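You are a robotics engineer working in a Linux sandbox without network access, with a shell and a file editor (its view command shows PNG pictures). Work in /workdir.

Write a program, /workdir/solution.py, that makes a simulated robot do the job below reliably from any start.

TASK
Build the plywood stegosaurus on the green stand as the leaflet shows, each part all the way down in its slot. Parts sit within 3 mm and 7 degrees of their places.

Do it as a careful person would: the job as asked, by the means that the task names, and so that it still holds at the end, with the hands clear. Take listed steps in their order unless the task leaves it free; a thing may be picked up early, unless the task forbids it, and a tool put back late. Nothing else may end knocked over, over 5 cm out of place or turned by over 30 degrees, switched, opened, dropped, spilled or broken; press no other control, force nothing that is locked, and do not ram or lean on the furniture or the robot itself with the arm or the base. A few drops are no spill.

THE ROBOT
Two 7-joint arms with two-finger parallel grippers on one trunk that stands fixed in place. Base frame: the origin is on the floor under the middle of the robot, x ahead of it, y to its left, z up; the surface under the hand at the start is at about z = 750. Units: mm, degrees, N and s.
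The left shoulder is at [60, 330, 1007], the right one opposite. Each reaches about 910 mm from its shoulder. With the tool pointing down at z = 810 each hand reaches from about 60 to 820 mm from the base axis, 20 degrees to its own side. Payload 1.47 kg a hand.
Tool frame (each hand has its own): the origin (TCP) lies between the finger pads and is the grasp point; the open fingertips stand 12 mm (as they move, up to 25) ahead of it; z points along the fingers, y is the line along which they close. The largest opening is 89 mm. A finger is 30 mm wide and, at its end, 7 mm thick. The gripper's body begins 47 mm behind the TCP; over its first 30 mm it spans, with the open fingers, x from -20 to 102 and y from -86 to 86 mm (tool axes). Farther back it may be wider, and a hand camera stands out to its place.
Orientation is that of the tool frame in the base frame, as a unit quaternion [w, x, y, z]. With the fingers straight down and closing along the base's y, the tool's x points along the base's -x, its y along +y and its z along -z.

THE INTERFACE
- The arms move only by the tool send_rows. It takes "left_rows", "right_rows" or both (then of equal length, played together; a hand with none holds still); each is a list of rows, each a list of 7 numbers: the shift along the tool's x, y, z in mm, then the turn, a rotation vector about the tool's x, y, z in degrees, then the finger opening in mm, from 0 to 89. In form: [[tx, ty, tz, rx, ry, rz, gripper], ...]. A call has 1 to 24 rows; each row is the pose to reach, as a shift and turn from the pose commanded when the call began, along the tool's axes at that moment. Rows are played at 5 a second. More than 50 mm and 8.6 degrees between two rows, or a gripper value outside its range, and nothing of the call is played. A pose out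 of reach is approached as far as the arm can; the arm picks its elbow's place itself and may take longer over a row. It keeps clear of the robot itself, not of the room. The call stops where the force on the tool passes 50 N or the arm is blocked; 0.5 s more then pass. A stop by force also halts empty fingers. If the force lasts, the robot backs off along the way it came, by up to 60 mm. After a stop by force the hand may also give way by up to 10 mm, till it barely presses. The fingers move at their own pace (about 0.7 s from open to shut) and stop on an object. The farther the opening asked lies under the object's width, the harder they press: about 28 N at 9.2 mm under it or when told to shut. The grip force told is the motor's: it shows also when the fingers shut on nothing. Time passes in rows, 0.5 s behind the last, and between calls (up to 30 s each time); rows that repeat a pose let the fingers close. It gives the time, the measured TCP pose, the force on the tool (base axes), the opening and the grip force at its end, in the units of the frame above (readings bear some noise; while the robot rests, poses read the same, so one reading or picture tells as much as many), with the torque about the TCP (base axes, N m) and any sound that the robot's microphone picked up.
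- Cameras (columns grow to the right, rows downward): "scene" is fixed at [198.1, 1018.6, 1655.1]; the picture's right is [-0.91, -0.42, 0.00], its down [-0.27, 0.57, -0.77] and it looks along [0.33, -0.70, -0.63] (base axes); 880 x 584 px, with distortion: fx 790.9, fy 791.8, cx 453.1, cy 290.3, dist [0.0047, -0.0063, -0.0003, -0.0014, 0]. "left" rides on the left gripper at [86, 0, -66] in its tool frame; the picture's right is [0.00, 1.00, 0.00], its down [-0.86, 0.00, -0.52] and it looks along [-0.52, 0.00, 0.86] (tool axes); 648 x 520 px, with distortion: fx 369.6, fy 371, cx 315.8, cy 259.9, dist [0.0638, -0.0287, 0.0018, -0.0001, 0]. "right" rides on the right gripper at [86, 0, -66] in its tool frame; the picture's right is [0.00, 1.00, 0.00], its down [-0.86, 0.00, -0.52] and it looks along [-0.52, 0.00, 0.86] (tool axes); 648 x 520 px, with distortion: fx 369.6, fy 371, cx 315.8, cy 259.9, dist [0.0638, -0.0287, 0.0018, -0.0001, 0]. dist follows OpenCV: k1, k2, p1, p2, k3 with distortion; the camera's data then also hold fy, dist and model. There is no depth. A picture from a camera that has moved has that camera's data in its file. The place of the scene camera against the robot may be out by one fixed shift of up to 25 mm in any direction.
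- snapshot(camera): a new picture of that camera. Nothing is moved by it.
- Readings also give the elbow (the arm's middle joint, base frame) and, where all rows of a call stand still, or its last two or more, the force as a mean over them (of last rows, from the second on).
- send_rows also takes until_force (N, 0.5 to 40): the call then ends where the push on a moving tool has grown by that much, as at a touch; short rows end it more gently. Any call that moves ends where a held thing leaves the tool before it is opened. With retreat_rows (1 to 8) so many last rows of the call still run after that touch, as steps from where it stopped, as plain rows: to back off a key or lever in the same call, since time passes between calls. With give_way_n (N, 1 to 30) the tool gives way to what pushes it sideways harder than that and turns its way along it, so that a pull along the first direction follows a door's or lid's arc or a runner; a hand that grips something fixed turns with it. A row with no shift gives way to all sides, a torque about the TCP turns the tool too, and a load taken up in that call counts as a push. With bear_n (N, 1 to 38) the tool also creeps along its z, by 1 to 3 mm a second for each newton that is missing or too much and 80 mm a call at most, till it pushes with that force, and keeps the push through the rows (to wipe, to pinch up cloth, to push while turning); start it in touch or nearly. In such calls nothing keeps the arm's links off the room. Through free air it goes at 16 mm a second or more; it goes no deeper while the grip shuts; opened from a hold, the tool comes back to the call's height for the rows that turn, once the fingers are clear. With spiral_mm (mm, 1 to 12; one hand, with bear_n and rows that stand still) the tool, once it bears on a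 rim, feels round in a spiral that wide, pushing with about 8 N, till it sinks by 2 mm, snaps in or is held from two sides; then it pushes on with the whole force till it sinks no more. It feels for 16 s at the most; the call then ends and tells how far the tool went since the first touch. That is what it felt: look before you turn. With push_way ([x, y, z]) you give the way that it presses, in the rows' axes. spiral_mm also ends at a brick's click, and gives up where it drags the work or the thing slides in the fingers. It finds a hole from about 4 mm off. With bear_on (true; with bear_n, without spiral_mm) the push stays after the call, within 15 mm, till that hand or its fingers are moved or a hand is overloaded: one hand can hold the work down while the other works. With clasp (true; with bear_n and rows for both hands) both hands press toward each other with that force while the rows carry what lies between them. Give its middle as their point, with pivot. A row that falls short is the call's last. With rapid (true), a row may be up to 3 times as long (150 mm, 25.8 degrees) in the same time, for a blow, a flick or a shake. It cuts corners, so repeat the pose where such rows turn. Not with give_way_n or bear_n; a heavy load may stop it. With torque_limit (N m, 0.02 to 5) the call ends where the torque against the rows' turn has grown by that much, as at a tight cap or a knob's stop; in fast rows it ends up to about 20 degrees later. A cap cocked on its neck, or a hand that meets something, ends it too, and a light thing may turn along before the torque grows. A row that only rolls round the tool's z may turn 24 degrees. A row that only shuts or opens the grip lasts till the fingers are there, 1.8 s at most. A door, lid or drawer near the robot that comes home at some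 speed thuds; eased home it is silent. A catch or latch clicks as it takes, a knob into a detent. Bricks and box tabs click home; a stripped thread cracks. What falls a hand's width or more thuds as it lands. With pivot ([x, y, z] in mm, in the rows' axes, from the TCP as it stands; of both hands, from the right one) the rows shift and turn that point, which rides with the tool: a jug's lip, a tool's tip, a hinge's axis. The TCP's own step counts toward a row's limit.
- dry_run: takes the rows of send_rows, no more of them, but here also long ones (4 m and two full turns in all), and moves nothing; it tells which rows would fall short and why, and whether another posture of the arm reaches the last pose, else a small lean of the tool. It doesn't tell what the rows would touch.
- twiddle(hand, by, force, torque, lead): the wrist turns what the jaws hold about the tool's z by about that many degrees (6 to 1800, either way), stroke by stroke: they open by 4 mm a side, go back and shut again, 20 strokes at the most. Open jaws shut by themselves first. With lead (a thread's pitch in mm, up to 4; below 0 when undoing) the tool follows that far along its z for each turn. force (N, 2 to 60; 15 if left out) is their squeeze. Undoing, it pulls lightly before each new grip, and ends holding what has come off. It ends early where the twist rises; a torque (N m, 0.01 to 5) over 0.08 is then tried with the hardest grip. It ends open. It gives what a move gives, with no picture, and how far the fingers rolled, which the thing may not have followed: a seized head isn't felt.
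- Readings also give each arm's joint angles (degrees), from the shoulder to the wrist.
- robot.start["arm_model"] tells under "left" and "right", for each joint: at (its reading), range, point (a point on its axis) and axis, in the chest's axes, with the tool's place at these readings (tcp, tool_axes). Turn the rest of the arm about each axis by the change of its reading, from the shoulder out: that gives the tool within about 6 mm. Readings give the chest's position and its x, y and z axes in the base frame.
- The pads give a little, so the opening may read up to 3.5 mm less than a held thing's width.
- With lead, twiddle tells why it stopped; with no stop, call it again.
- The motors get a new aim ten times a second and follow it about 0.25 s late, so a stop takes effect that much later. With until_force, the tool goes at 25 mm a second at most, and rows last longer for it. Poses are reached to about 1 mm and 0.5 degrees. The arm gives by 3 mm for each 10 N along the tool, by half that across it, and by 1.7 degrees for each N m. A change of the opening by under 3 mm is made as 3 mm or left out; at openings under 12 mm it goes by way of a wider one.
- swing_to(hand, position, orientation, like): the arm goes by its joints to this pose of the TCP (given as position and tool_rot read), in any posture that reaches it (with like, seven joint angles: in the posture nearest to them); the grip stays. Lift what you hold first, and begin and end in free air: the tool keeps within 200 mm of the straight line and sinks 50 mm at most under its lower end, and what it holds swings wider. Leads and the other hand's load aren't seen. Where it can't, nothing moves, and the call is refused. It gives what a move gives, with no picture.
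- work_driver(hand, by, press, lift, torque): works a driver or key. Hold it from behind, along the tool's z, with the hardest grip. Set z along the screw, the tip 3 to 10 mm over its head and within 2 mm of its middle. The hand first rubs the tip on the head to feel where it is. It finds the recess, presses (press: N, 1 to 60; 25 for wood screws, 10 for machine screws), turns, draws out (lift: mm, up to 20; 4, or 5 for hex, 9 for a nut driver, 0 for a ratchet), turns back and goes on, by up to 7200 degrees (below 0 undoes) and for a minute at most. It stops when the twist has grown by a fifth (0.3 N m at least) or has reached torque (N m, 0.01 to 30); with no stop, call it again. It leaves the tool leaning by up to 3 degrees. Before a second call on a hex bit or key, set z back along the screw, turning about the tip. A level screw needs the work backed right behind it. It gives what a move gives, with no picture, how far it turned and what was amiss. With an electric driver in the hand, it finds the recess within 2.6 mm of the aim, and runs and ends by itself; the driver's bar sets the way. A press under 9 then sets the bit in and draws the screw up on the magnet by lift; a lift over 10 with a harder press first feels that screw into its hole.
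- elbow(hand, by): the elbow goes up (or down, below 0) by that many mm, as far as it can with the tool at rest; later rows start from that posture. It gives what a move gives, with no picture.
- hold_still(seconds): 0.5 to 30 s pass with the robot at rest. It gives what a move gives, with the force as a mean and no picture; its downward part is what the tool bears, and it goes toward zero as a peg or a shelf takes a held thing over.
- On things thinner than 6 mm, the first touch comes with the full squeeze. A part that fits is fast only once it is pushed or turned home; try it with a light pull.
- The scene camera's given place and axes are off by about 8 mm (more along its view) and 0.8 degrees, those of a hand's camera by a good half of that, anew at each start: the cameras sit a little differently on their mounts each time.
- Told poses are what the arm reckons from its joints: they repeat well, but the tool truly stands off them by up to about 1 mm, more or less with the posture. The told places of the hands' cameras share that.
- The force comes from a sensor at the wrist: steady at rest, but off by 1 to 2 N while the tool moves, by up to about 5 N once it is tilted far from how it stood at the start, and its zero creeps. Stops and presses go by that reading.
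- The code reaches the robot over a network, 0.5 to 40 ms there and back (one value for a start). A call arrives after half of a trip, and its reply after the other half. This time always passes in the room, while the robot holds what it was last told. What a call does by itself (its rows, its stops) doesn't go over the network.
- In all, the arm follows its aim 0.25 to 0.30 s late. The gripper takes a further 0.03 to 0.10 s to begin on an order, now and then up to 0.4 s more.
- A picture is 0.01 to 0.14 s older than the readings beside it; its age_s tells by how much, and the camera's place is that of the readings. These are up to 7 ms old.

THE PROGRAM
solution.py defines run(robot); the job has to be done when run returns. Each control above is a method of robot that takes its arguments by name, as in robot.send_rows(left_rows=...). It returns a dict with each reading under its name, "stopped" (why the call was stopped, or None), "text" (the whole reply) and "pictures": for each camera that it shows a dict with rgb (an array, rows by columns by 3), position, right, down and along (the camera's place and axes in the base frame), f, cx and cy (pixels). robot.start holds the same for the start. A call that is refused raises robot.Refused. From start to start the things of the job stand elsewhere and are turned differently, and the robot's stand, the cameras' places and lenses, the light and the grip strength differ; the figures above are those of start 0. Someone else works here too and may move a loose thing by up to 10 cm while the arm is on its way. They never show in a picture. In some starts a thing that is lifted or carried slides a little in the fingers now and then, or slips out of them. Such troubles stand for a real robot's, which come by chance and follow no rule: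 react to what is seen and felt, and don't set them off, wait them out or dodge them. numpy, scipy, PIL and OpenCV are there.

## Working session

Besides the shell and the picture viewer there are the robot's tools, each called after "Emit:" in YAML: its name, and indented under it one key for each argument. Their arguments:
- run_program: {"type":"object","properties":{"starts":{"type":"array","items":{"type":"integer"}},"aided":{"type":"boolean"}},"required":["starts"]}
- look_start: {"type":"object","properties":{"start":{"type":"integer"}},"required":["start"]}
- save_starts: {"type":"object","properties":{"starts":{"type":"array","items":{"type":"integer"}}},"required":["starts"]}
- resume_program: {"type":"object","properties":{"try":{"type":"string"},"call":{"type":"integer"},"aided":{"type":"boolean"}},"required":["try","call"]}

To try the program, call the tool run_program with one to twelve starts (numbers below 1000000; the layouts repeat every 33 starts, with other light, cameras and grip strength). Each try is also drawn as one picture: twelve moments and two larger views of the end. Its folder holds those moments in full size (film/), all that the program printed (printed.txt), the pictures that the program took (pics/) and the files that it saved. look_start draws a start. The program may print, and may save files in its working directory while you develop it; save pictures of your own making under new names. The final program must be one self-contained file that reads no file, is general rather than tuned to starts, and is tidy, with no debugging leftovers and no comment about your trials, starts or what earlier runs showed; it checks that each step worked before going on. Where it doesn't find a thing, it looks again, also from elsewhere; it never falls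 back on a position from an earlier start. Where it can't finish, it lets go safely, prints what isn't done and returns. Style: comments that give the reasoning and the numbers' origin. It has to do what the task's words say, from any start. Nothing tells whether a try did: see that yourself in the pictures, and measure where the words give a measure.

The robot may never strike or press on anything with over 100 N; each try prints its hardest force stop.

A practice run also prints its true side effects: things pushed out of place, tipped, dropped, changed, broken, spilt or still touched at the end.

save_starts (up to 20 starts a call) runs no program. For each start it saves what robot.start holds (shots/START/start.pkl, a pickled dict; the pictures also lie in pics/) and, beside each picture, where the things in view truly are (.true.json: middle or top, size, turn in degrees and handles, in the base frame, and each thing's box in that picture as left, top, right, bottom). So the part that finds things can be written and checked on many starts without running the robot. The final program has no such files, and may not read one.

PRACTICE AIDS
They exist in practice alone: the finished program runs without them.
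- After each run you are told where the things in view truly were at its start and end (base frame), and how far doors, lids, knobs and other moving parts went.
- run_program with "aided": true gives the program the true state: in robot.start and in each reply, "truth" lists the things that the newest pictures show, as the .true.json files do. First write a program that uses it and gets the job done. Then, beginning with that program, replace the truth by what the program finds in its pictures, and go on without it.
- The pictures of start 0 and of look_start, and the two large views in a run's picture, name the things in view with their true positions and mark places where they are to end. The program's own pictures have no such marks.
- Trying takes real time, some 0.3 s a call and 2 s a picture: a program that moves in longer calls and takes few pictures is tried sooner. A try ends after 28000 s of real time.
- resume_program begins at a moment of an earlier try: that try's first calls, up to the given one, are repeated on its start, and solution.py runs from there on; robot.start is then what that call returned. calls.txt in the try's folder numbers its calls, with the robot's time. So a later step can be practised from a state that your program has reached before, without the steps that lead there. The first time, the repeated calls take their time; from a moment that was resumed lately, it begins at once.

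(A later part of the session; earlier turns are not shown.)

```bash
cd /workdir && cat src/40_arm* src/45_travel*
```

```text
# ----------------------------------------------------------------------------------------------
# The arms
# ----------------------------------------------------------------------------------------------

DOWN = turn(y=180)  # the tool pointing down, its camera on the side of the robot
WIDE_OPEN = 89.0
ROWS_PER_SECOND, ROWS_PER_CALL = 5, 24
STRETCH = 641.0  # shoulder to wrist; 649 with a straight elbow, which the arm never quite makes
JOINT_MARGIN = 8.0


class Failed(Exception):
    """A step that didn't work out."""


class Chain:
    """An arm's joints, after robot.start["arm_model"]: for planning what it can reach."""

    def __init__(self, model, chest):
        self.at, self.limits = np.array(model["at"]), np.array(model["range"])
        self.points = carry(chest, model["point"])
        self.axes = unit(model["axis"]) @ chest[:3, :3].T
        self.tool = chest @ from_axes(model["tcp"], model["tool_axes"])
        self.shoulder = self.points[0]

    def forward(self, joints):
        """The tool's pose, and a point on each joint's axis and its direction."""
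        moved, points, axes = np.eye(4), np.empty((7, 3)), np.empty((7, 3))
        for k, angle in enumerate(np.radians(joints - self.at)):
            axes[k] = moved[:3, :3] @ self.axes[k]
            points[k] = moved[:3, :3] @ self.points[k] + moved[:3, 3]
            joint = np.eye(4)
            joint[:3, :3] = cv2.Rodrigues(self.axes[k] * angle)[0]
            joint[:3, 3] = self.points[k] - joint[:3, :3] @ self.points[k]
            moved = moved @ joint
        return moved @ self.tool, points, axes

    def solve(self, pose, seed=None):
        """Joint angles for a pose, or None. The third joint stays put, which keeps the elbow up."""
        if np.linalg.norm(carry(pose, (0, 0, -247)) - self.shoulder) > STRETCH + 80:
            return None
        joints = self.rough(pose) if seed is None else np.array(seed, float)
        used = [0, 1, 3, 4, 5, 6]
        for _ in range(40):
            tool, points, axes = self.forward(joints)
            twist = cv2.Rodrigues(pose[:3, :3] @ tool[:3, :3].T)[0].ravel()
            miss = np.r_[pose[:3, 3] - tool[:3, 3], 300 * twist]
            if np.abs(miss).max() < 0.3:
                break
            slopes = np.c_[np.cross(axes, tool[:3, 3] - points), 300 * axes][used].T
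            step = np.degrees(np.linalg.solve(slopes.T @ slopes + 60 * np.eye(6), slopes.T @ miss))
            joints[used] += step * min(1.0, 25 / np.abs(step).max())
        else:
            return None
        if seed is None:
            joints = wrap(joints)
        bent = np.linalg.norm(points[4] - self.shoulder) < STRETCH
        return joints if bent and self.ease(joints) > JOINT_MARGIN else None

    def ease(self, joints):
        """Degrees to the nearest joint limit, or to a straight wrist, at which the arm loses a freedom."""
        return min(*(joints - self.limits[:, 0]), *(self.limits[:, 1] - joints), abs(joints[5]) - 5)

    def rough(self, pose):
        """A half bent arm that faces the pose, with its last joint turned about right."""
        joints = np.array([0.0, 10.0, 0.0, 110.0, 0.0, 80.0, 0.0])
        now = self.forward(joints)[0][:3, 3] - self.shoulder
        goal = carry(pose, (0, 0, -200)) - self.shoulder
        joints[0] = self.axes[0, 2] * wrap(np.degrees(np.arctan2(goal[1], goal[0])
                                                      - np.arctan2(now[1], now[0])))
        tool, _, axes = self.forward(joints)
        joints[6] = np.degrees(np.arctan2(np.cross(tool[:3, 0], pose[:3, 0]) @ axes[6],
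                                          tool[:3, 0] @ pose[:3, 0]))
        return joints


def finger_lead(gap):
    """How far the fingertips stand ahead of the TCP; measured by touching the table."""
    return np.interp(gap, [0, 16, 40, 65, 89], [24.5, 25.4, 24.4, 20.3, 12.2])


def hand_boxes(gap):
    """The hand as boxes in the tool's frame (x, y and z from and to), from pictures of it."""
    tip, inner = finger_lead(gap), gap / 2
    boxes = [(36, 113, -14, 14, -128, -64),  # camera
             (-58, -30, -14, 14, -121, -81),  # socket at the back
             (-31, 31, -53, 53, -90, -45), (-38, 38, -53, 53, -185, -90)]  # housing
    for x, near, far, back, front in ((15, inner, inner + 7, tip - 42, tip),  # pad
                                      (9, inner, inner + 14, tip - 50, tip - 10),
                                      (16, inner, inner + 26, -50, tip - 40),  # links
                                      (8, inner, 53 + 0.4 * gap, -90, -29 - 0.15 * gap)):
        boxes += [(-x, x, near, far, back, front), (-x, x, -far, -near, back, front)]
    return np.array(boxes, float)


def between(a, b, reach, angle):
    """Poses along the straight way from a to b, at most reach mm and angle degrees apart."""
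    step = to_step(inverse(a) @ b)
    count = max(np.linalg.norm(step[:3]) / reach, np.linalg.norm(step[3:]) / angle, 1)
    count = int(np.ceil(count - 1e-6))
    return [a @ from_step(step * k / count) for k in range(1, count + 1)]


class Arm:
    """One arm with its gripper and camera."""

    def __init__(self, robot, side):
        self.robot, self.side, self.other, self.held = robot, side, None, None
        start = robot.start
        chest = from_axes(start["chest position"], start["chest axes"])
        self.chain = Chain(start["arm_model"][side], chest)
        self.tool = Body("tool")  # what a held part rides on
        self.opening = WIDE_OPEN  # as asked; self.gap is as read
        self.reserved = []  # poses, with their joints, that the other arm is to keep clear of
        self.tried = []  # poses at which it has gone for the present part, to try others next
        self.read(start)
        self.mount = Body("mount", local=inverse(self.pose) @ camera_pose(start["pictures"][side]))

    def read(self, reply):
        w, *vector = reply[self.side + "_tool_rot"]
        self.pose = shift(*reply[self.side + "_position"])
        self.pose[:3, :3] = Rotation.from_quat([*vector, w]).as_matrix()
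        self.tool.local = self.pose
        self.joints = np.array(reply[self.side + "_joint angles"], float)
        self.gap = reply[self.side + "_finger_gap"]
        self.force = np.array(reply[self.side + "_contact_force"], float)
        self.stopped = reply.get("stopped")
        if self.held and self.gap < 1.0:
            part = self.let_go()
            raise Failed(f"the {part.name} slipped out of the fingers")

    def hold(self, part, grip):
        self.held, part.parent, part.local = part, self.tool, inverse(grip)

    def let_go(self):
        """The held part stays behind where it is now, on nothing known."""
        part, self.held = self.held, None
        part.put(part.pose)
        return part

    def reserve(self, *poses):
        """Stay where you are, with room to go to these poses."""
        stations = [(pose, self.chain.solve(pose, self.joints)) for pose in poses]
        self.reserved = [(self.pose, self.joints)] + [each for each in stations if each[1] is not None]

    def play(self, poses, **options):
        """Play these poses as rows. They count from the measured pose, so errors don't add up."""
        for first in range(0, len(poses), ROWS_PER_CALL):
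            back = inverse(self.pose)
            rows = [[*map(float, to_step(back @ pose)), float(self.opening)]
                    for pose in poses[first:first + ROWS_PER_CALL]]
            self.read(self.robot.send_rows(**{self.side + "_rows": rows}, **options))
            if self.stopped or distance(self.pose, poses[first + len(rows) - 1])[0] > 8:
                return False
        return True

    def move(self, *corners, speed=200.0, **options):
        """Go straight from corner to corner, at this speed in mm/s."""
        poses, reach = [], speed / ROWS_PER_SECOND
        for a, b in zip([self.pose, *corners], corners):
            if not np.allclose(a, b):
                poses += between(a, b, reach, min(7.5, reach / 2))
        return self.play(poses, **options)

    def set_fingers(self, opening):
        if opening != self.opening:
            self.opening = opening
            self.play([self.pose])

    def swing(self, pose, joints):
        """Go by the joints. The robot refuses a wide swing, so that is made in two halves."""
        x, y, z, w = Rotation.from_matrix(pose[:3, :3]).as_quat()
        try:
            self.read(self.robot.swing_to(hand=self.side, position=pose[:3, 3].tolist(),
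                                          orientation=[w, x, y, z], like=joints.tolist()))
        except self.robot.Refused:
            half = (self.joints + joints) / 2
            return (np.abs(joints - half).max() > 8 and self.swing(self.chain.forward(half)[0], half)
                    and self.swing(pose, joints))
        return not self.stopped

    def look(self):
        """A picture, once the arm has come to rest."""
        self.read(self.robot.hold_still(seconds=0.5))
        picture = self.robot.snapshot(camera=self.side)["pictures"][self.side]
        view = View(picture, self.pose, self.mount)
        view.hands = [self.shape(view.tool, own=True), self.other.shape(Body("tool", local=self.other.pose))]
        return view

    def shape(self, tool, own=False):
        """The hand as a body, 1 mm too large all round: nothing is measured next to its image."""
        boxes = hand_boxes(self.gap)[1 if own else 0:] + (-1, 1, -1, 1, -1, 1)
        return Body("hand", [box(*sides, "hand") for sides in boxes], tool)

    def aimed(self, target, away, bearing, elevation, roll=0.0):
        """The tool's pose that puts the camera so far from the target, and so high in that bearing."""
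        camera = (shift(*target) @ turn(z=bearing) @ turn(y=90 - elevation) @ shift(z=away)
                  @ turn(x=180) @ turn(z=roll - 90))
        return camera @ inverse(self.mount.local)


# ----------------------------------------------------------------------------------------------
# Getting about: the robot keeps clear neither of the room nor of its other hand, so ways are checked
# ----------------------------------------------------------------------------------------------

LINK_RADIUS = 58.0
ROOM = 14.0  # kept from everything on the way
ROOM_BETWEEN_HANDS = 25.0
CROSSING = TABLE + 195  # the finished model is 170 high


def box_distance(boxes, points):
    """The least distance of any point to any box; below 0 where one is inside."""
    if not len(points):
        return np.inf
    out = np.maximum(boxes[:, None, 0::2] - points, points - boxes[:, None, 1::2])
    return (np.linalg.norm(np.maximum(out, 0), axis=-1) + np.minimum(out.max(-1), 0)).min()


def box_corners(boxes):
    return boxes[:, list(itertools.product((0, 1), (2, 3), (4, 5)))].reshape(-1, 3)


@functools.cache
def hand_dots(gap):
    return np.vstack([box(*sides, "hand").dots() for sides in hand_boxes(gap)])


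def link_points(chain, joints):
    """Points along the middle of the arm, from the shoulder to the back of the hand."""
    tool, points, _ = chain.forward(joints)
    bends = [points[0], points[3], points[4], carry(tool, (0, 0, -235)), carry(tool, (0, 0, -190))]
    return np.vstack([np.linspace(a, b, n) for a, b, n in zip(bends, bends[1:], (8, 10, 3, 2))])


class Space:
    """What one arm, with what it holds, has to keep clear of at this moment."""

    def __init__(self, arm, things):
        self.arm, self.boxes = arm, hand_boxes(arm.gap)
        self.dots = np.vstack([np.zeros((0, 3))] + [carry(body.pose, body.dots)
                                                    for body in things if body is not arm.held])
        if arm.held:
            inside = carry(arm.held.local, arm.held.corners)
            self.boxes = np.vstack([self.boxes, np.c_[inside.min(0), inside.max(0)].ravel()])
        self.corners = box_corners(self.boxes)

    def opened(self, gap):
        """The same space for an empty hand that is open this far."""
        space = copy.copy(self)
        space.boxes = hand_boxes(gap)
        space.corners = box_corners(space.boxes)
        return space

    def around(self, point):
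        """Forget what a hand at this point can't touch, which makes checks faster."""
        self.dots = self.dots[np.linalg.norm(self.dots - point, axis=1) < 230]
        return self

    def other(self):
        """Points on the other hand and along its arm, as it stands and where it has reserved room."""
        other = self.arm.other
        stations, dots = other.reserved or [(other.pose, other.joints)], hand_dots(round(other.gap))[::9]
        if other.held:
            dots = np.vstack([dots, carry(other.held.local, other.held.dots[::3])])
        return (np.vstack([carry(pose, dots) for pose, _ in stations]),
                np.vstack([link_points(other.chain, joints) for _, joints in stations]))

    def apart(self):
        """The room to keep from the other arm; one that already stands closer may still leave."""
        return min(ROOM_BETWEEN_HANDS, self.to_arms(self.arm.pose, self.arm.joints) - 2)

    def hand_distance(self, pose, points, most=50.0):
        points = carry(inverse(pose), points)
        near = ((points > self.corners.min(0) - most) & (points < self.corners.max(0) + most)).all(1)
        return min(box_distance(self.boxes, points[near]), most)

    def to_things(self, pose, most=30.0):
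        """The room between the hand and the table or anything on it, if it is less than most."""
        return min(self.hand_distance(pose, self.dots, most), carry(pose, self.corners)[:, 2].min() - TABLE)

    def to_arms(self, pose, joints):
        """The room between the two arms, and between this one's links and what is on the table."""
        (dots, other_links), links = self.other, link_points(self.arm.chain, joints)
        lowest = links[:, 2].min() - LINK_RADIUS
        crowd = np.vstack([self.dots[self.dots[:, 2] > lowest - 50], dots])
        return min(lowest - TABLE, cdist(links, crowd).min() - LINK_RADIUS,
                   cdist(links, other_links).min() - 2 * LINK_RADIUS, self.hand_distance(pose, dots),
                   self.hand_distance(pose, other_links, 50 + LINK_RADIUS) - LINK_RADIUS)

    def fits(self, pose, joints, room=ROOM):
        return joints is not None and self.to_things(pose) > room and self.to_arms(pose, joints) > self.apart

    def follow(self, start, joints, goal, room=ROOM):
        """The joint angles at the end of a straight move, or None if it can't be made."""
        for pose in between(start, goal, 20, 8):
            joints = None if joints is None else self.arm.chain.solve(pose, joints)
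            if not self.fits(pose, joints, room):
                return None
        return joints

    def sweep(self, first, last):
        """Whether a swing by the joints is clear; it is given more room than a straight move."""
        count = int(np.abs(last - first).max() / 3) + 2
        return all(self.fits(self.arm.chain.forward(joints)[0], joints, ROOM + 10)
                   for joints in np.linspace(first, last, count))


def raised(arm, pose, height, least_pull=0.0):
    """The pose that much higher, drawn toward the shoulder as far as needed to be in reach."""
    inward = unit((arm.chain.shoulder - pose[:3, 3]) * (1, 1, 0))
    for pull in least_pull + np.linspace(0, height, 6):
        high = shift(*(inward * pull + (0, 0, height))) @ pose
        if arm.chain.solve(high) is not None:
            break
    return high


def ways_up(space, pose, joints, room):
    """Poses a straight move away that are above all things, even shifted ones, with their joints."""
    needed = max(CROSSING - carry(pose, space.corners)[:, 2].min(), 0)
    for extra, pull in ((0, 0), (50, 0), (40, 90), (120, 0), (120, 160), (200, 80)):
        high = raised(space.arm, pose, needed + extra, pull)
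        there = space.follow(pose, joints, high, room)
        if there is not None:
            yield high, there


def pairs(firsts, seconds):
    """All pairs from two slow generators, those of their early items first."""
    known = [], []
    for first, second in itertools.zip_longest(firsts, seconds):
        if first:
            known[0].append(first)
            yield from ((first, other) for other in known[1])
        if second:
            known[1].append(second)
            yield from ((other, second) for other in known[0])


def plan_way(arm, goal, things):
    """A clear way to the goal, as a function that goes there, or None.

    All but short ways lead up, across and down. An empty hand crosses by a swing, which also sets
    the elbow right again; a part is carried straight where the joints allow it.
    """
    space, (apart, askew) = Space(arm, things), distance(arm.pose, goal)
    if apart < 1.5 and askew < 0.5:
        return lambda: True
    leaving, coming = (min(ROOM, space.to_things(pose) - 1.5) for pose in (arm.pose, goal))
    if apart < 130 and askew < 25:
        if space.follow(arm.pose, arm.joints, goal, min(leaving, coming)) is not None:
            return lambda: arm.move(goal)
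    for (up, first), (down, last) in pairs(ways_up(space, arm.pose, arm.joints, leaving),
                                           ways_up(space, goal, arm.chain.solve(goal), coming)):
        if arm.held and space.follow(down, space.follow(up, first, down), goal, coming) is not None:
            return lambda: arm.move(up, down, goal)
        if space.sweep(first, last):
            return lambda: arm.move(up) and arm.swing(down, last) and arm.move(goal)
    return None


def resting_pose(arm):
    """Out of the other arm's way: high, in front of the shoulder."""
    return shift(arm.chain.shoulder[0] + 290, 1.15 * arm.chain.shoulder[1], TABLE + 290) @ turn(z=180) @ DOWN


def travel(arm, goals, things):
    """Take the hand to the first goal that there is a way to; whether it got there.

    goals is a function, as the choice changes once an arm has gone to rest to make room.
    An arm that has reserved room is at work and stays.
    """
    for resting in (None, arm.other, arm, arm.other):
        if resting:
            way = None if resting.reserved else plan_way(resting, resting_pose(resting), things)
            if not (way and way()):
                continue
        for goal in itertools.islice(goals(), 5):
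            way = plan_way(arm, goal, things)
            if way:
                return way()
    return False
```

```bash
cd /workdir && cat src/65_grasping* src/70_handling*
```

```text
# ----------------------------------------------------------------------------------------------
# Choosing grips. A part goes into the model held by its faces, from above. One that can't be taken
# like that, as it lies flat, is taken by its rim and handed to the other hand.
# ----------------------------------------------------------------------------------------------

UP = np.array([0.0, 0.0, 1.0])
# The fingers open by this much more than a part's width: to come down round it, and to let go.
WAY_IN, WAY_OUT = 15.0, 9.0
PAD = np.mgrid[-14:15:2, 0:1, -29:0:2].reshape(3, -1).T  # the end of a pad, 4 mm^2 a point
STEEP = 0.45  # the hand has to point downward by at least this sine
TILTS = (0, 10, -10, 20, -20, 30, -30, 40, -40)


class Grip:
    """A way to hold a part: the fingertips' pose in its frame, its width between them, and a rating."""

    def __init__(self, tips, width, flaws=0.0):
        self.tips, self.width, self.flaws = tips, width, flaws
        self.tool = tips @ shift(z=-finger_lead(width))

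    def both_ways(self):
        """With the camera on the one side or on the other."""
        return [Grip(self.tips @ turn(z=half), self.width, self.flaws) for half in (180, 0)]


def thickness(part):
    return np.ptp(part.corners[:, 1])


def pad_area(part, tips):
    return 4 * part.slabs[0].covers(carry(tips, PAD)[:, [0, 2]]).sum()


def top_grips(part, tilt):
    """Grips on the faces from above, with the hand tilted so far in the part's plane; best first.

    What counts is the area under the pads, and that they are near the middle. The spots beside the
    middle are for ribs and rings, whose tops end up only 3 to 7 mm above the backbone's.
    """
    outline, grips = part.slabs[0].outline, []
    top = outline[np.abs(outline[:, 0]) < 40, 1].max()
    for x, depth in itertools.product((0, 10, -10, 20.5, -20.5, 23, -23, 26, -26), range(8, 33, 2)):
        tips = shift(x, 0, top - depth) @ turn(y=tilt) @ DOWN
        area = pad_area(part, tips)
        if area > 90:
            grips.append((min(area, 550) - 8 * abs(x) - 2 * depth, Grip(tips, thickness(part))))
    return [grip for _, grip in sorted(grips, key=lambda rated: -rated[0])]


def face_grips(part):
    """Grips on the faces from all round, for a part that leans on something."""
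    rim = part.slabs[0].lifted(part.slabs[0].rim(2), [0])
    for angle in range(0, 360, 15):
        frame = turn(y=angle) @ DOWN
        across, _, along = carry(inverse(frame), rim).T
        for x, depth in itertools.product(np.arange(across.min(), across.max(), 8), (18, 12)):
            tips = frame @ shift(x, 0, along[np.abs(across - x) < 15].min(initial=999) + depth)
            if pad_area(part, tips) > 110:
                yield Grip(tips, thickness(part))


def pinch(rim):
    """What closing pads meet of these rim points (fingertips' frame): from and to along y, and askew.

    None if it would squirt out: where the two touches aren't opposite within 12 degrees, or where
    the rim runs on outward past a pad's edge.
    """
    inside, beside = (rim[(np.abs(rim[:, 0]) < 15 + more) & (rim[:, 2] < more - 0.5)] for more in (0, 2))
    if not len(inside):
        return None
    low, high = inside[:, 1].min(), inside[:, 1].max()
    first, second = inside[inside[:, 1] < low + 0.4, 0], inside[inside[:, 1] > high - 0.4, 0]
    skew = max(first.min() - second.max(), second.min() - first.max())
    steady = skew < 0.2 * (high - low) and np.ptp(beside[:, 1]) < high - low + 1.2
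    return (low, high, max(skew, -4) / (high - low)) if steady and 12 < high - low < WIDE_OPEN - WAY_IN else None


def rim_grips(part):
    """Grips across the rim from the part's upper face, the fingertips level with its lower one."""
    rim = part.slabs[0].lifted(part.slabs[0].rim(1), [0])
    facing = turn(x=90 * np.sign(part.pose[2, 1]))
    for tilt, angle in itertools.product((0, 15, -15, 30, -30), range(0, 180, 15)):
        frame = facing @ turn(z=angle)
        across = carry(inverse(frame), rim)[:, 0]
        depth = thickness(part) / 2 - 0.3 - 15 * abs(np.sin(np.radians(tilt)))
        for x in np.arange(max(across.min(), -110) - 12, min(across.max(), 110) + 12, 3):
            tips = frame @ shift(x, 0, depth) @ turn(y=tilt)
            span = pinch(carry(inverse(tips), rim))
            if span:
                low, high, askew = span
                yield Grip(tips @ shift(y=(low + high) / 2), high - low, 2 + abs(tilt) / 5 + 10 * askew)


def way_out(tool):
    """The steepest way along which open fingers slide off what lies between them."""
    return unit(UP - tool[2, 1] * tool[:3, 1])


def leaned(arm, part, lean):
    """The part's pose if it leans by so many degrees toward the arm, about its foot."""
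    toward = np.sign(carry(inverse(part.pose), arm.chain.shoulder)[1])
    return part.pose @ turn(x=-toward * lean)


def coming_in(arm, part, grip, lean):
    """Where the open hand comes down: leaning, but with the part midway between its pads."""
    taken, pad = leaned(arm, part, lean) @ grip.tips, (0, 0, -10)
    return shift(*(carry(part.pose @ grip.tips, pad) - carry(taken, pad))) @ taken @ inverse(grip.tips) @ grip.tool


def gets_at(space, tool, width, room):
    """Whether the open hand has this much room all the way down to this pose."""
    if tool[2, 2] > -STEEP or any(np.less(distance(tool, old), (6, 12)).all() for old in space.arm.tried):
        return False
    space, way = space.opened(width + WAY_IN), way_out(tool)
    return all(space.to_things(shift(*(way * back)) @ tool, 5) > room for back in (0, 12, 30, 55))


def reaches(arm, *poses):
    """Whether the arm can go straight through these poses."""
    joints = arm.chain.solve(poses[0])
    for a, b in zip(poses, poses[1:]):
        for pose in between(a, b, 100, 25):
            joints = None if joints is None else arm.chain.solve(pose, joints)
    return joints is not None


def rise_over(part, grip):
    """How far the fingers have to go out to be 12 mm clear of the part."""
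    tips = carry(part.pose @ grip.tips, [(-15, 0, 0), (15, 0, 0)])
    way = way_out(part.pose @ grip.tool)
    return (carry(part.pose, part.corners) @ way).max() - (tips @ way).min() + 12


def can_lift(arm, tool, rise):
    lifted = shift(*((rise + 4) * way_out(tool))) @ tool
    return reaches(arm, tool, lifted, raised(arm, lifted, 120))


def can_lower(arm, tool):
    return reaches(arm, tool, shift(z=120) @ tool)


def ways_round(part, pose, seat):
    """All but the backbone and the skull fit either way round; the lesser turn comes first."""
    return sorted((seat, seat @ turn(z=180)) if part.name in HALF_OUTLINES else (seat,),
                  key=lambda put: distance(pose, put)[1])


def seat_space(bench, arm, part, seat):
    """The space for the hand as it lets go of the part in its seat."""
    others = [body for body in bench.obstacles if body is not part]
    return Space(arm, others).around(seat[:3, 3]).opened(thickness(part) + WAY_OUT)


def seat_grips(bench, arm, part, seat):
    """For each tilt, lists of the grips with which this arm could set the part in, with their room.

    There is a list for each way round of the part and of the hand. They are worked out on demand.
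    """
    space = seat_space(bench, arm, part, seat)

    @functools.cache
    def lists(tilt):
        grips, found = [grip.both_ways() for grip in top_grips(part, tilt)], []
        for put, side in itertools.product(ways_round(part, part.pose, seat), (0, 1)):
            rooms = [(both[side], space.to_things(put @ both[side].tool, 5)) for both in grips]
            rooms = [(grip, room) for grip, room in rooms if room > 1]
            if rooms and can_lower(arm, put @ rooms[0][0].tool):
                found.append(rooms)
        return found
    return lists


def direct_grip(bench, arm, part, seat):
    """A grip that suits both where the part is and its seat, with the lean that it takes; or None.

    The upright hand reaches 715 mm. Farther off it tilts in the part's plane, which the part
    doesn't notice, and only if that won't do does it make the part lean.
    """
    here, lists = Space(arm, bench.obstacles).around(part.middle), seat_grips(bench, arm, part, seat)
    far = np.hypot(*(part.middle - arm.chain.shoulder)[:2]) > 660
    slants = sorted(itertools.product(range(0, 11 if far else 1, 2), TILTS), key=lambda s: 12 * s[0] + abs(s[1]))
    for least, (lean, tilt) in itertools.product((2.5, 1.0), slants):
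        if (part.pose @ turn(y=tilt))[2, 2] < STEEP:
            continue
        for rooms in lists(tilt):
            tools = ((grip, coming_in(arm, part, grip, lean)) for grip, room in rooms if room > least)
            clear = ((grip, tool) for grip, tool in tools if gets_at(here, tool, grip.width, least))
            for grip, tool in itertools.islice(clear, 1):
                if can_lift(arm, tool, rise_over(part, grip)):
                    return grip, lean
    return None


class Takers:
    """The grips with which an arm could take a part out of the other hand and set it in."""

    def __init__(self, bench, arm, part, seat):
        lists = seat_grips(bench, arm, part, seat)
        rated = [(rank + abs(tilt) / 2, grip) for tilt in (0, 20, -20, 40, -40) for rooms in lists(tilt)
                 for rank, (grip, room) in enumerate(rooms) if room > 2 and pad_area(part, grip.tips) > 90]
        self.grips = [grip for _, grip in sorted(rated, key=lambda each: each[0])]
        self.backs = np.array([inverse(grip.tool) for grip in self.grips]).reshape(-1, 4, 4)
        self.boxes = hand_boxes(thickness(part) + WAY_IN)

    def beside(self, tool, width):
        """Those that leave 3 mm to a hand that holds the part at this pose, and to it as it opens."""
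        dots = np.vstack([hand_dots(round(gap)) for gap in (width, width + WAY_OUT)])
        fingers, hand = (carry(tool, dots[dots[:, 2] > back]) for back in (5, -150))
        # A quick sieve first: are the holding fingertips in the way of the taking ones?
        seen = np.abs(self.backs[:, :3, :3] @ fingers[::3].T + self.backs[:, :3, 3:] + [[0], [0], [50]])
        free = ~(seen < [[18], [self.boxes[4, 3] + 3], [self.boxes[4, 5] + 53]]).all(1).any(1)
        across = self.backs[:, 2, :3] @ tool[:3, 2] < 0.5
        for number in np.flatnonzero(free & across)[:30]:
            if box_distance(self.boxes, carry(self.backs[number], hand)) > 3:
                yield self.grips[number]


def first_grip(bench, arm, part, seat):
    """Any grip that gets the part up, if possible one that leaves room for the other hand; or None."""
    others = [body for body in bench.obstacles if body is not part]
    here, beside = (Space(arm, things).around(part.middle) for things in (bench.obstacles, others))
    takers, fallback = Takers(bench, arm.other, part, seat), None
    middle = part.slabs[0].lifted(part.slabs[0].grid(3), [0]).mean(0)
    grips = sorted(itertools.chain(face_grips(part), rim_grips(part)),
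                   key=lambda grip: np.linalg.norm(grip.tips[:3, 3] - middle) + 8 * grip.flaws)
    for room, grip in ((room, grip) for room in (2.5, 1.0) for both in grips for grip in both.both_ways()):
        # The fingertips may come down to what the part lies on, so the room is measured higher up.
        tool = part.pose @ grip.tool
        high = shift(*(way_out(tool) * (room + 0.5))) @ tool
        if gets_at(here, high, grip.width, room) and beside.opened(grip.width + 1).to_things(high, 5) > 0.7:
            useful = next(takers.beside(grip.tool, grip.width), None)
            if (useful or not fallback) and can_lift(arm, tool, rise_over(part, grip)):
                if useful:
                    return grip, 0
                fallback = grip, 0
    return fallback


# ----------------------------------------------------------------------------------------------
# Taking a part, handing it over and laying it down
# ----------------------------------------------------------------------------------------------

# How far a part may be off (mm along, degrees about its x, y and z) ...
IN_RACK = (3, 0.3, 0.1, 2, 0.1, 0.5)  # in a groove
IN_HAND = (3, 0.5, 3, 0.4, 3, 0.4)  # between the pads, by its faces
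BY_RIM = (3, 2, 3, 5, 5, 5)  # between the pads, by its rim
IN_SLOT = (0.5, 0.5, 0.5, 1, 1, 1)  # in the model, since it was last seen
JUST_SET = (1, 1, 4, 2, 3, 2)  # in the model, when it is first seen there
STAND_OFF = 95.0  # from here on the hands may come closer to each other than on the way


def face_on(arm, pose, aways, elevations, slants):
    """Choices of view onto the face of an upright part, from the arm's own side first."""
    toward = np.sign(carry(inverse(pose), arm.chain.shoulder)[1])
    choices = [(abs(slant) / 20 + 2 * (side < 0) + high + far,
                (away, heading(pose) + 90 * toward * side + slant, elevation, 180))
               for far, away in enumerate(aways) for high, elevation in enumerate(elevations)
               for side in (1, -1) for size in slants for slant in {size, -size}]
    return [choice for _, choice in sorted(choices)]


def sight(bench, arm, part):
    """Make sure of a part that should stand in a rack or in the model."""
    root = part.lineage()[-1]
    upper = part.dots[part.dots[:, 2] > 0.4 * part.corners[:, 2].max()][::5]
    view = bench.look_at(arm, carry(part.pose, upper), face_on(arm, part.pose, (230, 290), (48, 58, 68), (0, 25, 50)))
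    if not bench.check(root, view):
        raise Failed(f"the {root.name} had to be found anew")
    leeway = JUST_SET if root is bench.stand else IN_RACK
    fit = Fit([view], bench.family(root), bench.things, {root: on_table(1, 0.3), part: leeway})
    if fit.matched(part) < 0.3:
        fit.undo()
        bench.lose(part)
        raise Failed(f"the {part.name} isn't where it should be")


def take(bench, part, seat):
    """Pick a part up from wherever it is; the arm that then holds it."""
    arms = bench.nearest_arms(part.middle)
    if part.parent is None:
        search(bench, part)
    else:
        sight(bench, arms[0], part)
    for planner, arm in itertools.product((direct_grip, first_grip), bench.nearest_arms(part.middle)):
        plan = planner(bench, arm, part, seat)
        if plan:
            pick(bench, arm, part, *plan)
            return arm
    for arm in arms:
        arm.tried = []
    raise Failed(f"there is no way to grip the {part.name}")


def pick(bench, arm, part, grip, lean):
    root, tool = part.lineage()[-1], coming_in(arm, part, grip, lean)
    way, space = way_out(tool), Space(arm, bench.obstacles).opened(WIDE_OPEN)
    rise = rise_over(part, grip)
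    while space.to_things(shift(*(way * rise)) @ tool) < 8 and can_lift(arm, tool, rise + 5):
        rise += 5
    above = shift(*(way * rise))

    # A last look from just above: nothing may have been shifted while the hand was on its way.
    arm.tried.append(tool)
    bench.go(arm, above @ tool)
    arm.set_fingers(WIDE_OPEN)
    if root is part:
        recheck(bench, part, arm.look())
    elif not bench.check(root, arm.look(), slack=3):
        raise Failed(f"the {root.name} had to be found anew")
    tool, taken = coming_in(arm, part, grip, lean), leaned(arm, part, lean) @ grip.tool

    arm.set_fingers(grip.width + WAY_IN)
    arm.move(shift(*(way * (rise - 8))) @ tool, until_force=8)
    if feel_to(arm, tool, (5, 7)) < 2.5:
        arm.move(*[taken] * (lean > 0), speed=40)
        arm.set_fingers(0)
    if abs(arm.gap - grip.width) > 3 + 0.15 * grip.width:
        arm.set_fingers(grip.width + WAY_IN)
        arm.move(above @ tool, speed=100)
        bench.lose(part)
        raise Failed(f"the fingers missed the {part.name}")

    # The backbone has no play in its holder, which a lean tips up: both are drawn in, by 40 mm at
    # the most, till they stand upright within reach.
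    if root is bench.racks["holder"] and lean > 2:
        upright = part.pose @ grip.tool
        inward = unit((upright[:3, 2] - tool[:3, 2]) * (1, 1, 0))
        drawn = next((mm for mm in range(10, 40, 5) if can_lift(arm, shift(*(mm * inward)) @ upright, 40)), 40)
        root.local = shift(*(drawn * inward)) @ root.local
        taken = part.pose @ grip.tool
        arm.move(taken, speed=20)
    bench.lose(part)
    arm.hold(part, grip.tool)
    arm.move(shift(*(15 * (UP if root is part else way_out(taken)))) @ taken, speed=40)


def feel_to(arm, goal, forces):
    """Creep to the goal, trying with each of these forces in turn; how many mm short it stays."""
    for force in forces:
        if arm.move(goal, speed=25, until_force=force):
            break
    return distance(arm.pose, goal)[0]


def fit_held(arm, views, scene, bodies=(), free=()):
    """Fit the held part in the hand, along with other things; the share of it that matches.

    If it has slid in the fingers, the fit is begun from other places in its own plane too.
    """
    part = arm.held
    leeway = IN_HAND if abs(part.local[1, 1]) > 0.9 else BY_RIM
    part.parent = next((view.tool for view in views if view.mount is arm.mount), arm.tool)
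    free = {**dict(free), **{view.tool: VIEW_LEEWAY for view in views}, part: leeway}
    fit = Fit(views, [*bodies, part], scene, free, (10, 6, 3, 2))
    if fit.matched(part) < 0.55:
        best, pad = (fit.matched(part) + 0.1, part.local), shift(*carry(inverse(fit.before[-1]), (0, 0, 15)))
        for x, z, angle in itertools.product((0, 7, -7), (0, -7, -14), (0, 14, -14, 28, -28)):
            part.local = fit.before[-1] @ pad @ shift(x, 0, z) @ turn(y=angle) @ inverse(pad)
            trial = Fit(views, [part], scene, {part: 2 * np.array(leeway)}, (9, 5, 2), spacing=5)
            best = max(best, (trial.matched(part), part.local), key=lambda result: result[0])
        part.local = best[1]
        fit = Fit(views, [*bodies, part], scene, free, (4, 2))
    share = fit.matched(part)
    part.parent = arm.tool
    return share


def meetings(bench, giver, grip):
    """Poses of the held part in which both hands get at it with ease, pointing down and at each other."""
    part, arms = giver.held, (giver, giver.other)
    first, second = inverse(part.local)[:3, 2], grip.tool[:3, 2]
    across = unit(first - second) * np.sign(giver.chain.shoulder[1])
    down = unit(np.cross(np.cross(across, first + second + 0.05 * grip.tool[:3, 0]), across))
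    level = inverse(from_axes(grip.tips[:3, 3], [np.cross(across, down), -across, -down]))
    spaces = [Space(arm, [body for body in bench.obstacles if body is not part]) for arm in arms]
    # Behind the model first, where there is bare table below.
    for x, roll, yaw, pitch in itertools.product((WORK_X + 130, WORK_X + 60), (0, 20, -20), (0, 25, -25), (-20, -50)):
        pose = shift(x, WORK_Y, TABLE + 270) @ turn(z=yaw) @ turn(y=pitch) @ turn(x=roll) @ level
        tools, links = (pose @ inverse(part.local), pose @ grip.tool), []
        for arm, space, tool in zip(arms, spaces, tools):
            postures = [arm.chain.solve(tool @ shift(z=back)) for back in (-STAND_OFF, 15)]
            if (any(joints is None or arm.chain.ease(joints) < 15 for joints in postures)
                    or np.abs(postures[0] - postures[1]).max() > 60 or space.to_things(tool) < ROOM + 10):
                break
            links.append(link_points(arm.chain, postures[1]))
        if len(links) == 2 and cdist(*links).min() > 2 * LINK_RADIUS + ROOM_BETWEEN_HANDS:
            yield pose


def meet(bench, giver, seat):
    """Bring both hands together for a hand-over; the grip that the other hand is to take."""
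    part, taker = giver.held, giver.other
    grips = Takers(bench, taker, part, seat).beside(inverse(part.local), giver.gap)
    plans = ((grip, pose) for grip in itertools.islice(grips, 10)
             for pose in itertools.islice(meetings(bench, giver, grip), 2))
    for grip, pose in itertools.islice(plans, 6):
        giver.reserved = []
        if travel(giver, lambda: [pose @ inverse(part.local)], bench.obstacles):
            giver.reserve()
            if travel(taker, lambda: [part.pose @ grip.tool @ shift(z=-STAND_OFF)], bench.obstacles):
                return grip
    giver.reserved = []
    lay_down(bench, giver)
    raise Failed(f"the {part.name} can't be handed over as it is held")


def hand_over(bench, giver, seat):
    """The other hand takes the part with a grip that suits its seat; that arm."""
    part, taker = giver.held, giver.other
    bench.go(taker, resting_pose(taker))
    taker.set_fingers(thickness(part) + 2 * WAY_IN)
    giver.move(raised(giver, giver.pose, max(CROSSING - giver.pose[2, 3], 0)))
    fit_held(giver, [giver.look()], bench.things)
    grip = meet(bench, giver, seat)
    for back in (45, 30):
        taker.move(part.pose @ grip.tool @ shift(z=-back), speed=80, until_force=8)
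        fit_held(giver, [giver.look(), taker.look()], bench.things)
    taker.set_fingers(grip.width + WAY_IN)
    if feel_to(taker, part.pose @ grip.tool, (5,)) < 2.5:
        taker.set_fingers(0)
    if abs(taker.gap - grip.width) > 3:
        taker.set_fingers(grip.width + WAY_IN)
        taker.move(part.pose @ grip.tool @ shift(z=-STAND_OFF), speed=100)
        raise Failed(f"the {taker.side} hand missed the {part.name}")
    taker.hold(giver.let_go(), grip.tool)
    giver.set_fingers(min(giver.gap + WAY_OUT, WIDE_OPEN))
    giver.move(giver.pose @ shift(z=-15), speed=40)
    giver.move(giver.pose @ shift(z=15 - STAND_OFF))
    giver.reserved = []
    taker.reserve()
    travel(giver, lambda: [resting_pose(giver)], bench.obstacles)
    taker.reserved = []
    return taker


def lay_down(bench, arm):
    """Put the held part on the bare table, as flat as the grip allows."""
    part, space = arm.held, Space(arm, bench.obstacles)
    slant = 45 if abs(part.local[1, 1]) > 0.9 else 0
    spots = itertools.product(range(360, 700, 40), range(-360, 480, 40))
    for (x, y), yaw in itertools.product(sorted(spots, key=lambda spot: np.hypot(*(arm.pose[:2, 3] - spot))),
                                         (180, 90, -90)):
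        tool = turn(z=yaw) @ DOWN @ turn(x=slant)
        tool = shift(x, y, TABLE + 1 - carry(tool, space.corners)[:, 2].min()) @ tool
        above = shift(z=25) @ tool
        if (space.hand_distance(tool, space.dots) > 45 and can_lower(arm, tool)
                and travel(arm, lambda: [above], bench.obstacles)):
            feel_to(arm, tool, (4,))
            arm.let_go()
            arm.set_fingers(min(arm.gap + 2 * WAY_IN, WIDE_OPEN))
            arm.move(arm.pose @ shift(z=-40), shift(z=40) @ arm.pose @ shift(z=-40), speed=80)
            return
    raise Failed(f"there is no room to lay the {part.name} down")
```

```bash
cd /workdir && cat src/55_bench* src/58_search*
```

```text
# ----------------------------------------------------------------------------------------------
# The bench: what is known to be where, and looking at it
# ----------------------------------------------------------------------------------------------

# Views of the whole table from 430 mm away: hand, spot looked at, bearing and elevation.
SURVEYS = [[("left", 620, 380, 180, 88), ("right", 620, -230, 180, 88),
            ("left", 640, 120, 170, 70), ("right", 680, -30, 195, 62)],
           [("left", 480, 420, 180, 75), ("right", 480, -300, 180, 75),
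            ("left", 450, 120, 150, 80), ("right", 450, -20, 210, 80),
            ("left", 700, 480, 200, 65), ("right", 700, -330, 160, 65)]]
WELL_MATCHED = 0.5  # things in their place match by 0.6 to 0.95, a wrong pose by under 0.4


class Bench:
    """Both arms and everything on the table."""

    def __init__(self, robot):
        self.arms = {side: Arm(robot, side) for side in ("left", "right")}
        self.arms["left"].other, self.arms["right"].other = self.arms["right"], self.arms["left"]
        self.stand = Body("stand", stand_slabs())
        self.racks = {name: Body(name, slabs) for name, (slabs, _) in RACKS.items()}
        self.parts = [Body(kind, part_slabs(kind), self.racks[name], shift(*place))
                      for name, (_, layout) in RACKS.items() for kind, *place in layout]
        self.parts.append(Body("skull", part_slabs("skull")))  # it isn't always in its groove
        self.found = []  # the stand, the racks and loose parts, once their place is known
        self.leaflet = None

    def family(self, root):
        """A thing with all that it carries."""
        return [root] + [part for part in self.parts if root in part.lineage()[1:]]

    @property
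    def things(self):
        return ([body for root in self.found for body in self.family(root)]
                + [arm.held for arm in self.arms.values() if arm.held])

    @property
    def obstacles(self):
        return self.things + ([self.leaflet] if self.leaflet else [])

    def holder(self, part):
        return next((arm for arm in self.arms.values() if arm.held is part), None)

    def nearest_arms(self, point):
        return sorted(self.arms.values(), key=lambda arm: np.linalg.norm(arm.chain.shoulder - point))

    def lose(self, part):
        """The part is no longer known to be anywhere; its pose tells where to begin to look."""
        part.put(part.pose)
        self.found = [root for root in self.found if root is not part]

    def go(self, arm, goal):
        if not travel(arm, lambda: [goal], self.obstacles):
            raise Failed(f"the {arm.side} hand didn't get through")

    def view_from(self, arm, poses):
        """A picture from the first of these poses that can be got to, or None. Shut fingers hide much."""
        if not travel(arm, poses, self.obstacles):
            return None
        arm.set_fingers(arm.opening if arm.held else WIDE_OPEN)
        return arm.look()

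    def views_from_above(self, spots):
        views = []
        for side, x, y, bearing, elevation in spots:
            arm = self.arms[side]
            views.append(self.view_from(arm, lambda: [arm.aimed((x, y, TABLE), 430, bearing, elevation)]))
        return [view for view in views if view]

    def survey(self, wanted):
        """Find the stand or racks from high up; what is missed is looked for from elsewhere."""
        views = []
        for spots in SURVEYS:
            views += self.views_from_above(spots)
            maps = colour_maps(views)
            for root in list(wanted):
                if locate(root, self.family(root)[1:], views, maps, self.things):
                    wanted.remove(root)
                    self.found += [root] * (root not in self.found)
            if not wanted:
                return views
        raise Failed(f"the {wanted[0].name} can't be found")

    def viewpoints(self, arm, points, choices):
        """Clear tool poses for these choices (see Arm.aimed); first those that show most points."""
        space, target, poor = Space(arm, self.obstacles), points.mean(0), []
        space = space if arm.held else space.opened(WIDE_OPEN)
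        screens = [body for body in self.things if body is not arm.held]
        screens.append(arm.other.shape(Body("tool", local=arm.other.pose)))
        for choice in choices:
            pose = arm.aimed(target, *choice)
            joints = arm.chain.solve(pose)
            if (joints is not None and space.to_things(pose) > ROOM + 12
                    and space.to_arms(pose, joints) > ROOM_BETWEEN_HANDS + 12):
                eye = (pose @ arm.mount.local)[:3, 3]
                far = cast(eye, unit(points - eye), screens)[0]
                shown = np.mean(far > np.linalg.norm(points - eye, axis=1) - 8)
                if shown > 0.7:
                    yield pose
                else:
                    poor.append((shown, pose))
        yield from (pose for _, pose in sorted(poor, key=lambda view: -view[0]))

    def look_at(self, arm, points, choices):
        return self.view_from(arm, lambda: self.viewpoints(arm, points, choices))

    def check(self, root, view, slack=6):
        """Follow a thing that may have shifted a little. If it isn't there, it is sought: False."""
        fit = Fit([view] if view else [], self.family(root), self.things,
                  {root: on_table(slack, slack / 3)}, (2 * slack, slack, 4, 2), spacing=5)
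        if fit.matched(tolerance=1.8) > WELL_MATCHED:
            return True
        fit.undo()
        self.survey([root])
        return False

    def update(self, views):
        """Bring the stand and the racks up to date, which shift by a little as they are worked on."""
        free = {root: on_table(2, 0.7) for root in self.found if root not in self.parts}
        free.update({view.tool: VIEW_LEEWAY for view in views})
        Fit(views, self.things, [], free, (8, 4, 2), spacing=6)

    def calibrate(self, views):
        """Fit the cameras' mounts, which sit off their told places, along with the things seen."""
        free = {root: on_table(10, 3) for root in self.found}
        free.update({view.tool: VIEW_LEEWAY for view in views})
        free.update({arm.mount: MOUNT_LEEWAY for arm in self.arms.values()})
        return Fit(views, self.things, [], free, (12, 7, 4, 2), spacing=6)

    def calibration_views(self):
        """The bare stand from all round: only turning the hand shows where its camera sits."""
        views, spots = [], carry(self.stand.pose, [(x, 0, 20) for x in (-LEGS_AT, 0, LEGS_AT)])
        for side, sign in (("left", 1), ("right", -1)):
            for away, bearing, elevation, roll in ((230, 0, 60, 180), (250, 90, 35, 180), (230, 150, 50, 180),
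                                                   (250, -80, 65, 180), (330, 120, 85, 0)):
                choices = [(away, sign * (bearing + off), elevation + up, roll)
                           for up in (0, 10) for off in (0, 20, -20, 40, -40)]
                views.append(self.look_at(self.arms[side], spots, choices))
            self.go(self.arms[side], resting_pose(self.arms[side]))
        return [view for view in views if view]


# ----------------------------------------------------------------------------------------------
# Searching for a loose part, which may lie any way: poses are tried against the colours of its faces
# and rim where nothing known explains them, and the best are handed to the edge fit
# ----------------------------------------------------------------------------------------------

LOOSE = (4, 4, 4, 6, 6, 6)


def misfit(tones, paint, darkest, lightest):
    """0 to 1: how badly this paint, shaded within these bounds, explains tones (against the table's).

    Shade deepens a hue by up to a third but hardly changes its angle. The angle of the plywood's
    faces is only 12 degrees off that of their rims and of the racks.
    """
    brightness, *hue = LOG_PAINTS[paint] @ TONES
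    strength, light = np.hypot(*hue), tones[..., 0] - brightness
    off = (tones[..., 1] + 1j * tones[..., 2]) * np.exp(-1j * np.arctan2(hue[1], hue[0])) - strength
    errors = ((light - np.clip(light, darkest, lightest)) / 0.15,
              (off.real - np.clip(off.real, 0, np.clip(-0.5 * light, 0, 0.35))) / (0.1 + 0.1 * strength),
              off.imag / (0.04 + 0.03 * strength))
    return np.minimum(sum(error ** 2 for error in errors) / 9, 1)


class Evidence:
    """How much better (-1 to 1) a slab's face and its rim explain a view's colours than known things do."""

    def __init__(self, view, slab, scene):
        self.view, self.camera = view, view.enter()
        tones, valid = view.tones[::2, ::2], view.valid[::2, ::2]
        pixels = 2 * np.indices(valid.shape)[::-1].reshape(2, -1).T
        far, owner, known, normal = cast(self.camera[:3, 3], view.rays(pixels), scene + view.hands)
        self.far, owner, known, level = (a.reshape(valid.shape) for a in (far, owner, known, normal[:, 2] > 0.7))
        tones = tones - table_grey(tones[owner < 0])
        unexplained = np.ones(valid.shape)
        for paint, flat in itertools.product(np.unique(known), (True, False)):
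            there = ndimage.binary_dilation((known == paint) & (level == flat), np.ones((3, 3)))
            motley = paint in (PAINT["label"], PAINT["paper"], PAINT["hand"])
            errors = 0 if motley else misfit(tones[there], paint, *((-0.9, 0.35) if flat else (-1.5, 0.1)))
            unexplained[there] = np.minimum(unexplained[there], errors)
        scores = np.array([unexplained - misfit(tones, paint, -1.2, 0.25) for paint in (slab.face, slab.side)])
        # The floor is wooden too, but what shows of it runs out of the picture.
        patches = ndimage.label((scores.max(0) > 0.3) & (owner < 0) | ~valid)[0]
        self.scores = scores * ~np.isin(patches, np.unique(patches[~valid]))

    def at(self, points):
        """Both scores where these points would show; 0 if they would be hidden."""
        seen = carry(inverse(self.camera), points)
        column, row = np.moveaxis(np.clip(self.view.pixels(seen) + 1, 0, self.view.size - 1).astype(int) // 2, -1, 0)
        return self.scores[:, row, column] * (np.linalg.norm(seen, axis=-1) < self.far[row, column] + 5)


def hot_spots(evidence, centre, reach, step):
    """Up to three clouds of points that more than one view takes for the part, the largest first."""
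    grid = np.moveaxis(np.mgrid[centre[0] - reach:centre[0] + reach:step, centre[1] - reach:centre[1] + reach:step,
                                TABLE + 3:TABLE + 170:step], 0, -1)
    votes = sum(each.at(grid).max(0) for each in evidence)
    weight = np.where(votes > 1.1, votes, 0)
    clouds, count = ndimage.label(ndimage.binary_dilation(weight > 0, np.ones((3, 3, 3))))
    sizes = ndimage.sum(weight ** 2, clouds, range(1, count + 1))
    return [grid[(clouds == number + 1) & (weight > 0)] for number in np.argsort(-sizes)[:3]]


def likely_poses(part, evidence, cloud):
    """Poses in which the part covers the most evidence, by repeated trial and selection."""
    slab, random = part.slabs[0], np.random.default_rng(0)
    area, length = len(slab.grid(1)), np.linalg.norm(slab.runs, axis=1).sum()
    face = slab.lifted(slab.grid(np.sqrt(area / 60)), [0])
    rim = slab.rim(0.5)[::int(length / 12)]
    outward = slab.lifted(slab.outward[cdist(rim, slab.outline + slab.runs / 2).argmin(1)], [0])
    middle, size = face.mean(0), np.ptp(face, axis=0).max()
    spots = np.vstack([face, slab.lifted(rim, [0])]) - middle

    def merit(turns, places):
        axes, total = turns.as_matrix(), 0
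        points = spots @ axes.transpose(0, 2, 1) + places[:, None]
        for each in evidence:
            eye = np.einsum("hi,hij->hj", unit(each.camera[:3, 3] - places), axes)
            near_side = points[:, :len(face)] + (slab.high * np.sign(eye[:, 1:2]) * axes[:, :, 1])[:, None]
            total = (total + np.abs(eye[:, 1]) * each.at(near_side)[0].mean(1) + length * thickness(part) / area
                     * (np.maximum(eye @ outward.T, 0) * each.at(points[:, len(face):])[1]).mean(1))
        return total - 0.1 * np.maximum(TABLE - points[..., 2].min(1), 0)

    # A third of the first tries lie about flat, a third stand about upright, a third are anyhow.
    angles = random.uniform(-180, 180, (6000, 3))
    angles[:2000, 1] = random.choice((-90, 90), 2000) + random.normal(0, 10, 2000)
    angles[2000:4000, :2] = random.normal(0, 10, (2000, 2))
    turns = Rotation.from_euler("yxz", angles, degrees=True)
    places = (cloud[random.integers(len(cloud), size=len(angles))] + cloud.mean(0)) / 2
    best = np.argsort(-merit(turns, places))[:120]
    turns, places = turns[best], places[best]
    for spread in np.geomspace(7, 1, 14):
        parents = np.repeat(np.arange(len(places)), 16)
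        noise = random.normal(0, spread, (len(parents), 6)) * (np.arange(len(parents)) % 16 > 0)[:, None]
        turns = turns[parents] * Rotation.from_rotvec(noise[:, :3] * (2, 120 / size, 120 / size), degrees=True)
        places = places[parents] + 0.6 * noise[:, 3:]
        merits = merit(turns, places).reshape(-1, 16)
        best = (16 * np.arange(len(merits)) + merits.argmax(1))[np.argsort(-merits.max(1))]
        turns, places = turns[best], places[best]
    poses = []
    for axes, place in zip(turns.as_matrix(), places):
        pose = from_axes(place, axes.T) @ shift(*-middle)
        if all(np.hypot(*distance(ways_round(part, pose, other)[0], pose)) > 12 for other in poses):
            poses.append(pose)
    return poses[:8]


def seek(bench, part, views, spot):
    """Find the part near a spot in these views. True if it is found, and then it counts as loose."""
    before = part.pose
    bench.lose(part)
    evidence = [Evidence(view, part.slabs[0], bench.obstacles) for view in views]
    best = (0, before)
    for cloud in hot_spots(evidence, spot, 230, 5):
        for pose in likely_poses(part, evidence, cloud):
            part.local = pose
            fit = Fit(views, [part], bench.things, {part: LOOSE}, (9, 5, 3, 2), spacing=3)
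            best = max(best, (fit.matched(), part.local), key=lambda result: result[0])
        if best[0] > WELL_MATCHED:
            break
    part.local = best[1] if best[0] > 0.45 else before
    bench.found += [part] * int(best[0] > 0.45)
    return best[0] > 0.45


def views_round(bench, spot):
    """Pictures of a spot from above and, low enough to show upright faces, from four sides."""
    views, points = [], spot + np.array([(0, 0, 0), (30, 0, 0), (-30, 0, 0), (0, 30, 0), (0, -30, 0)])
    for bearing, elevation in ((180, 80), (135, 42), (45, 48), (-45, 48), (-135, 42)):
        choices = [(away, bearing + off, min(elevation + up, 90), roll) for roll in (180, 0) for up in (0, 12, 24)
                   for away in (290, 360) for off in (0, 25, -25)]
        looks = (bench.look_at(arm, points, choices) for arm in bench.nearest_arms(spot))
        views += itertools.islice(filter(None, looks), 1)
    bench.update(views)
    return views


def search(bench, part):
    """Look for a loose part round where it was last known to be, then all over the table."""
    bench.lose(part)

    def spots():
        yield np.r_[part.middle[:2], TABLE + 25]
        views = [view for spots in SURVEYS for view in bench.views_from_above(spots)]
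        bench.update(views)
        evidence = [Evidence(view, part.slabs[0], bench.obstacles) for view in views]
        yield from (cloud.mean(0) for cloud in hot_spots(evidence, (MAP_X.mean(), MAP_Y.mean()), 680, 8))

    for spot in spots():
        views = views_round(bench, spot)
        if seek(bench, part, views, spot):
            break
    else:
        raise Failed(f"the {part.name} can't be found")

    # What fell may have knocked a neighbour over.
    neighbours = [other for other in bench.parts if other.parent in bench.racks.values()
                  and np.linalg.norm(other.middle - part.middle) < 150]
    if neighbours:
        fit = Fit(views, neighbours, bench.things, {other: IN_RACK for other in neighbours})
        for other in [other for other in neighbours if fit.count(other)[1] > 40 and fit.matched(other) < 0.35]:
            seek(bench, other, views, spot)


def recheck(bench, part, view):
    """Follow a loose part by the little that the hand's own view may differ from the earlier ones."""
    fit = Fit([view], [part], bench.things, {part: (1, 1, 1, 1, 1, 1)}, (8, 4, 2), spacing=3)
    # A rim has the racks' colour, so from above little may show of a part that stands on one.
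    if fit.matched(tolerance=1.8) < 0.4:
        fit.undo()
    if fit.matched(tolerance=1.8) < 0.2 and fit.count()[1] > 40:
        raise Failed(f"the {part.name} is no longer where it was")
```

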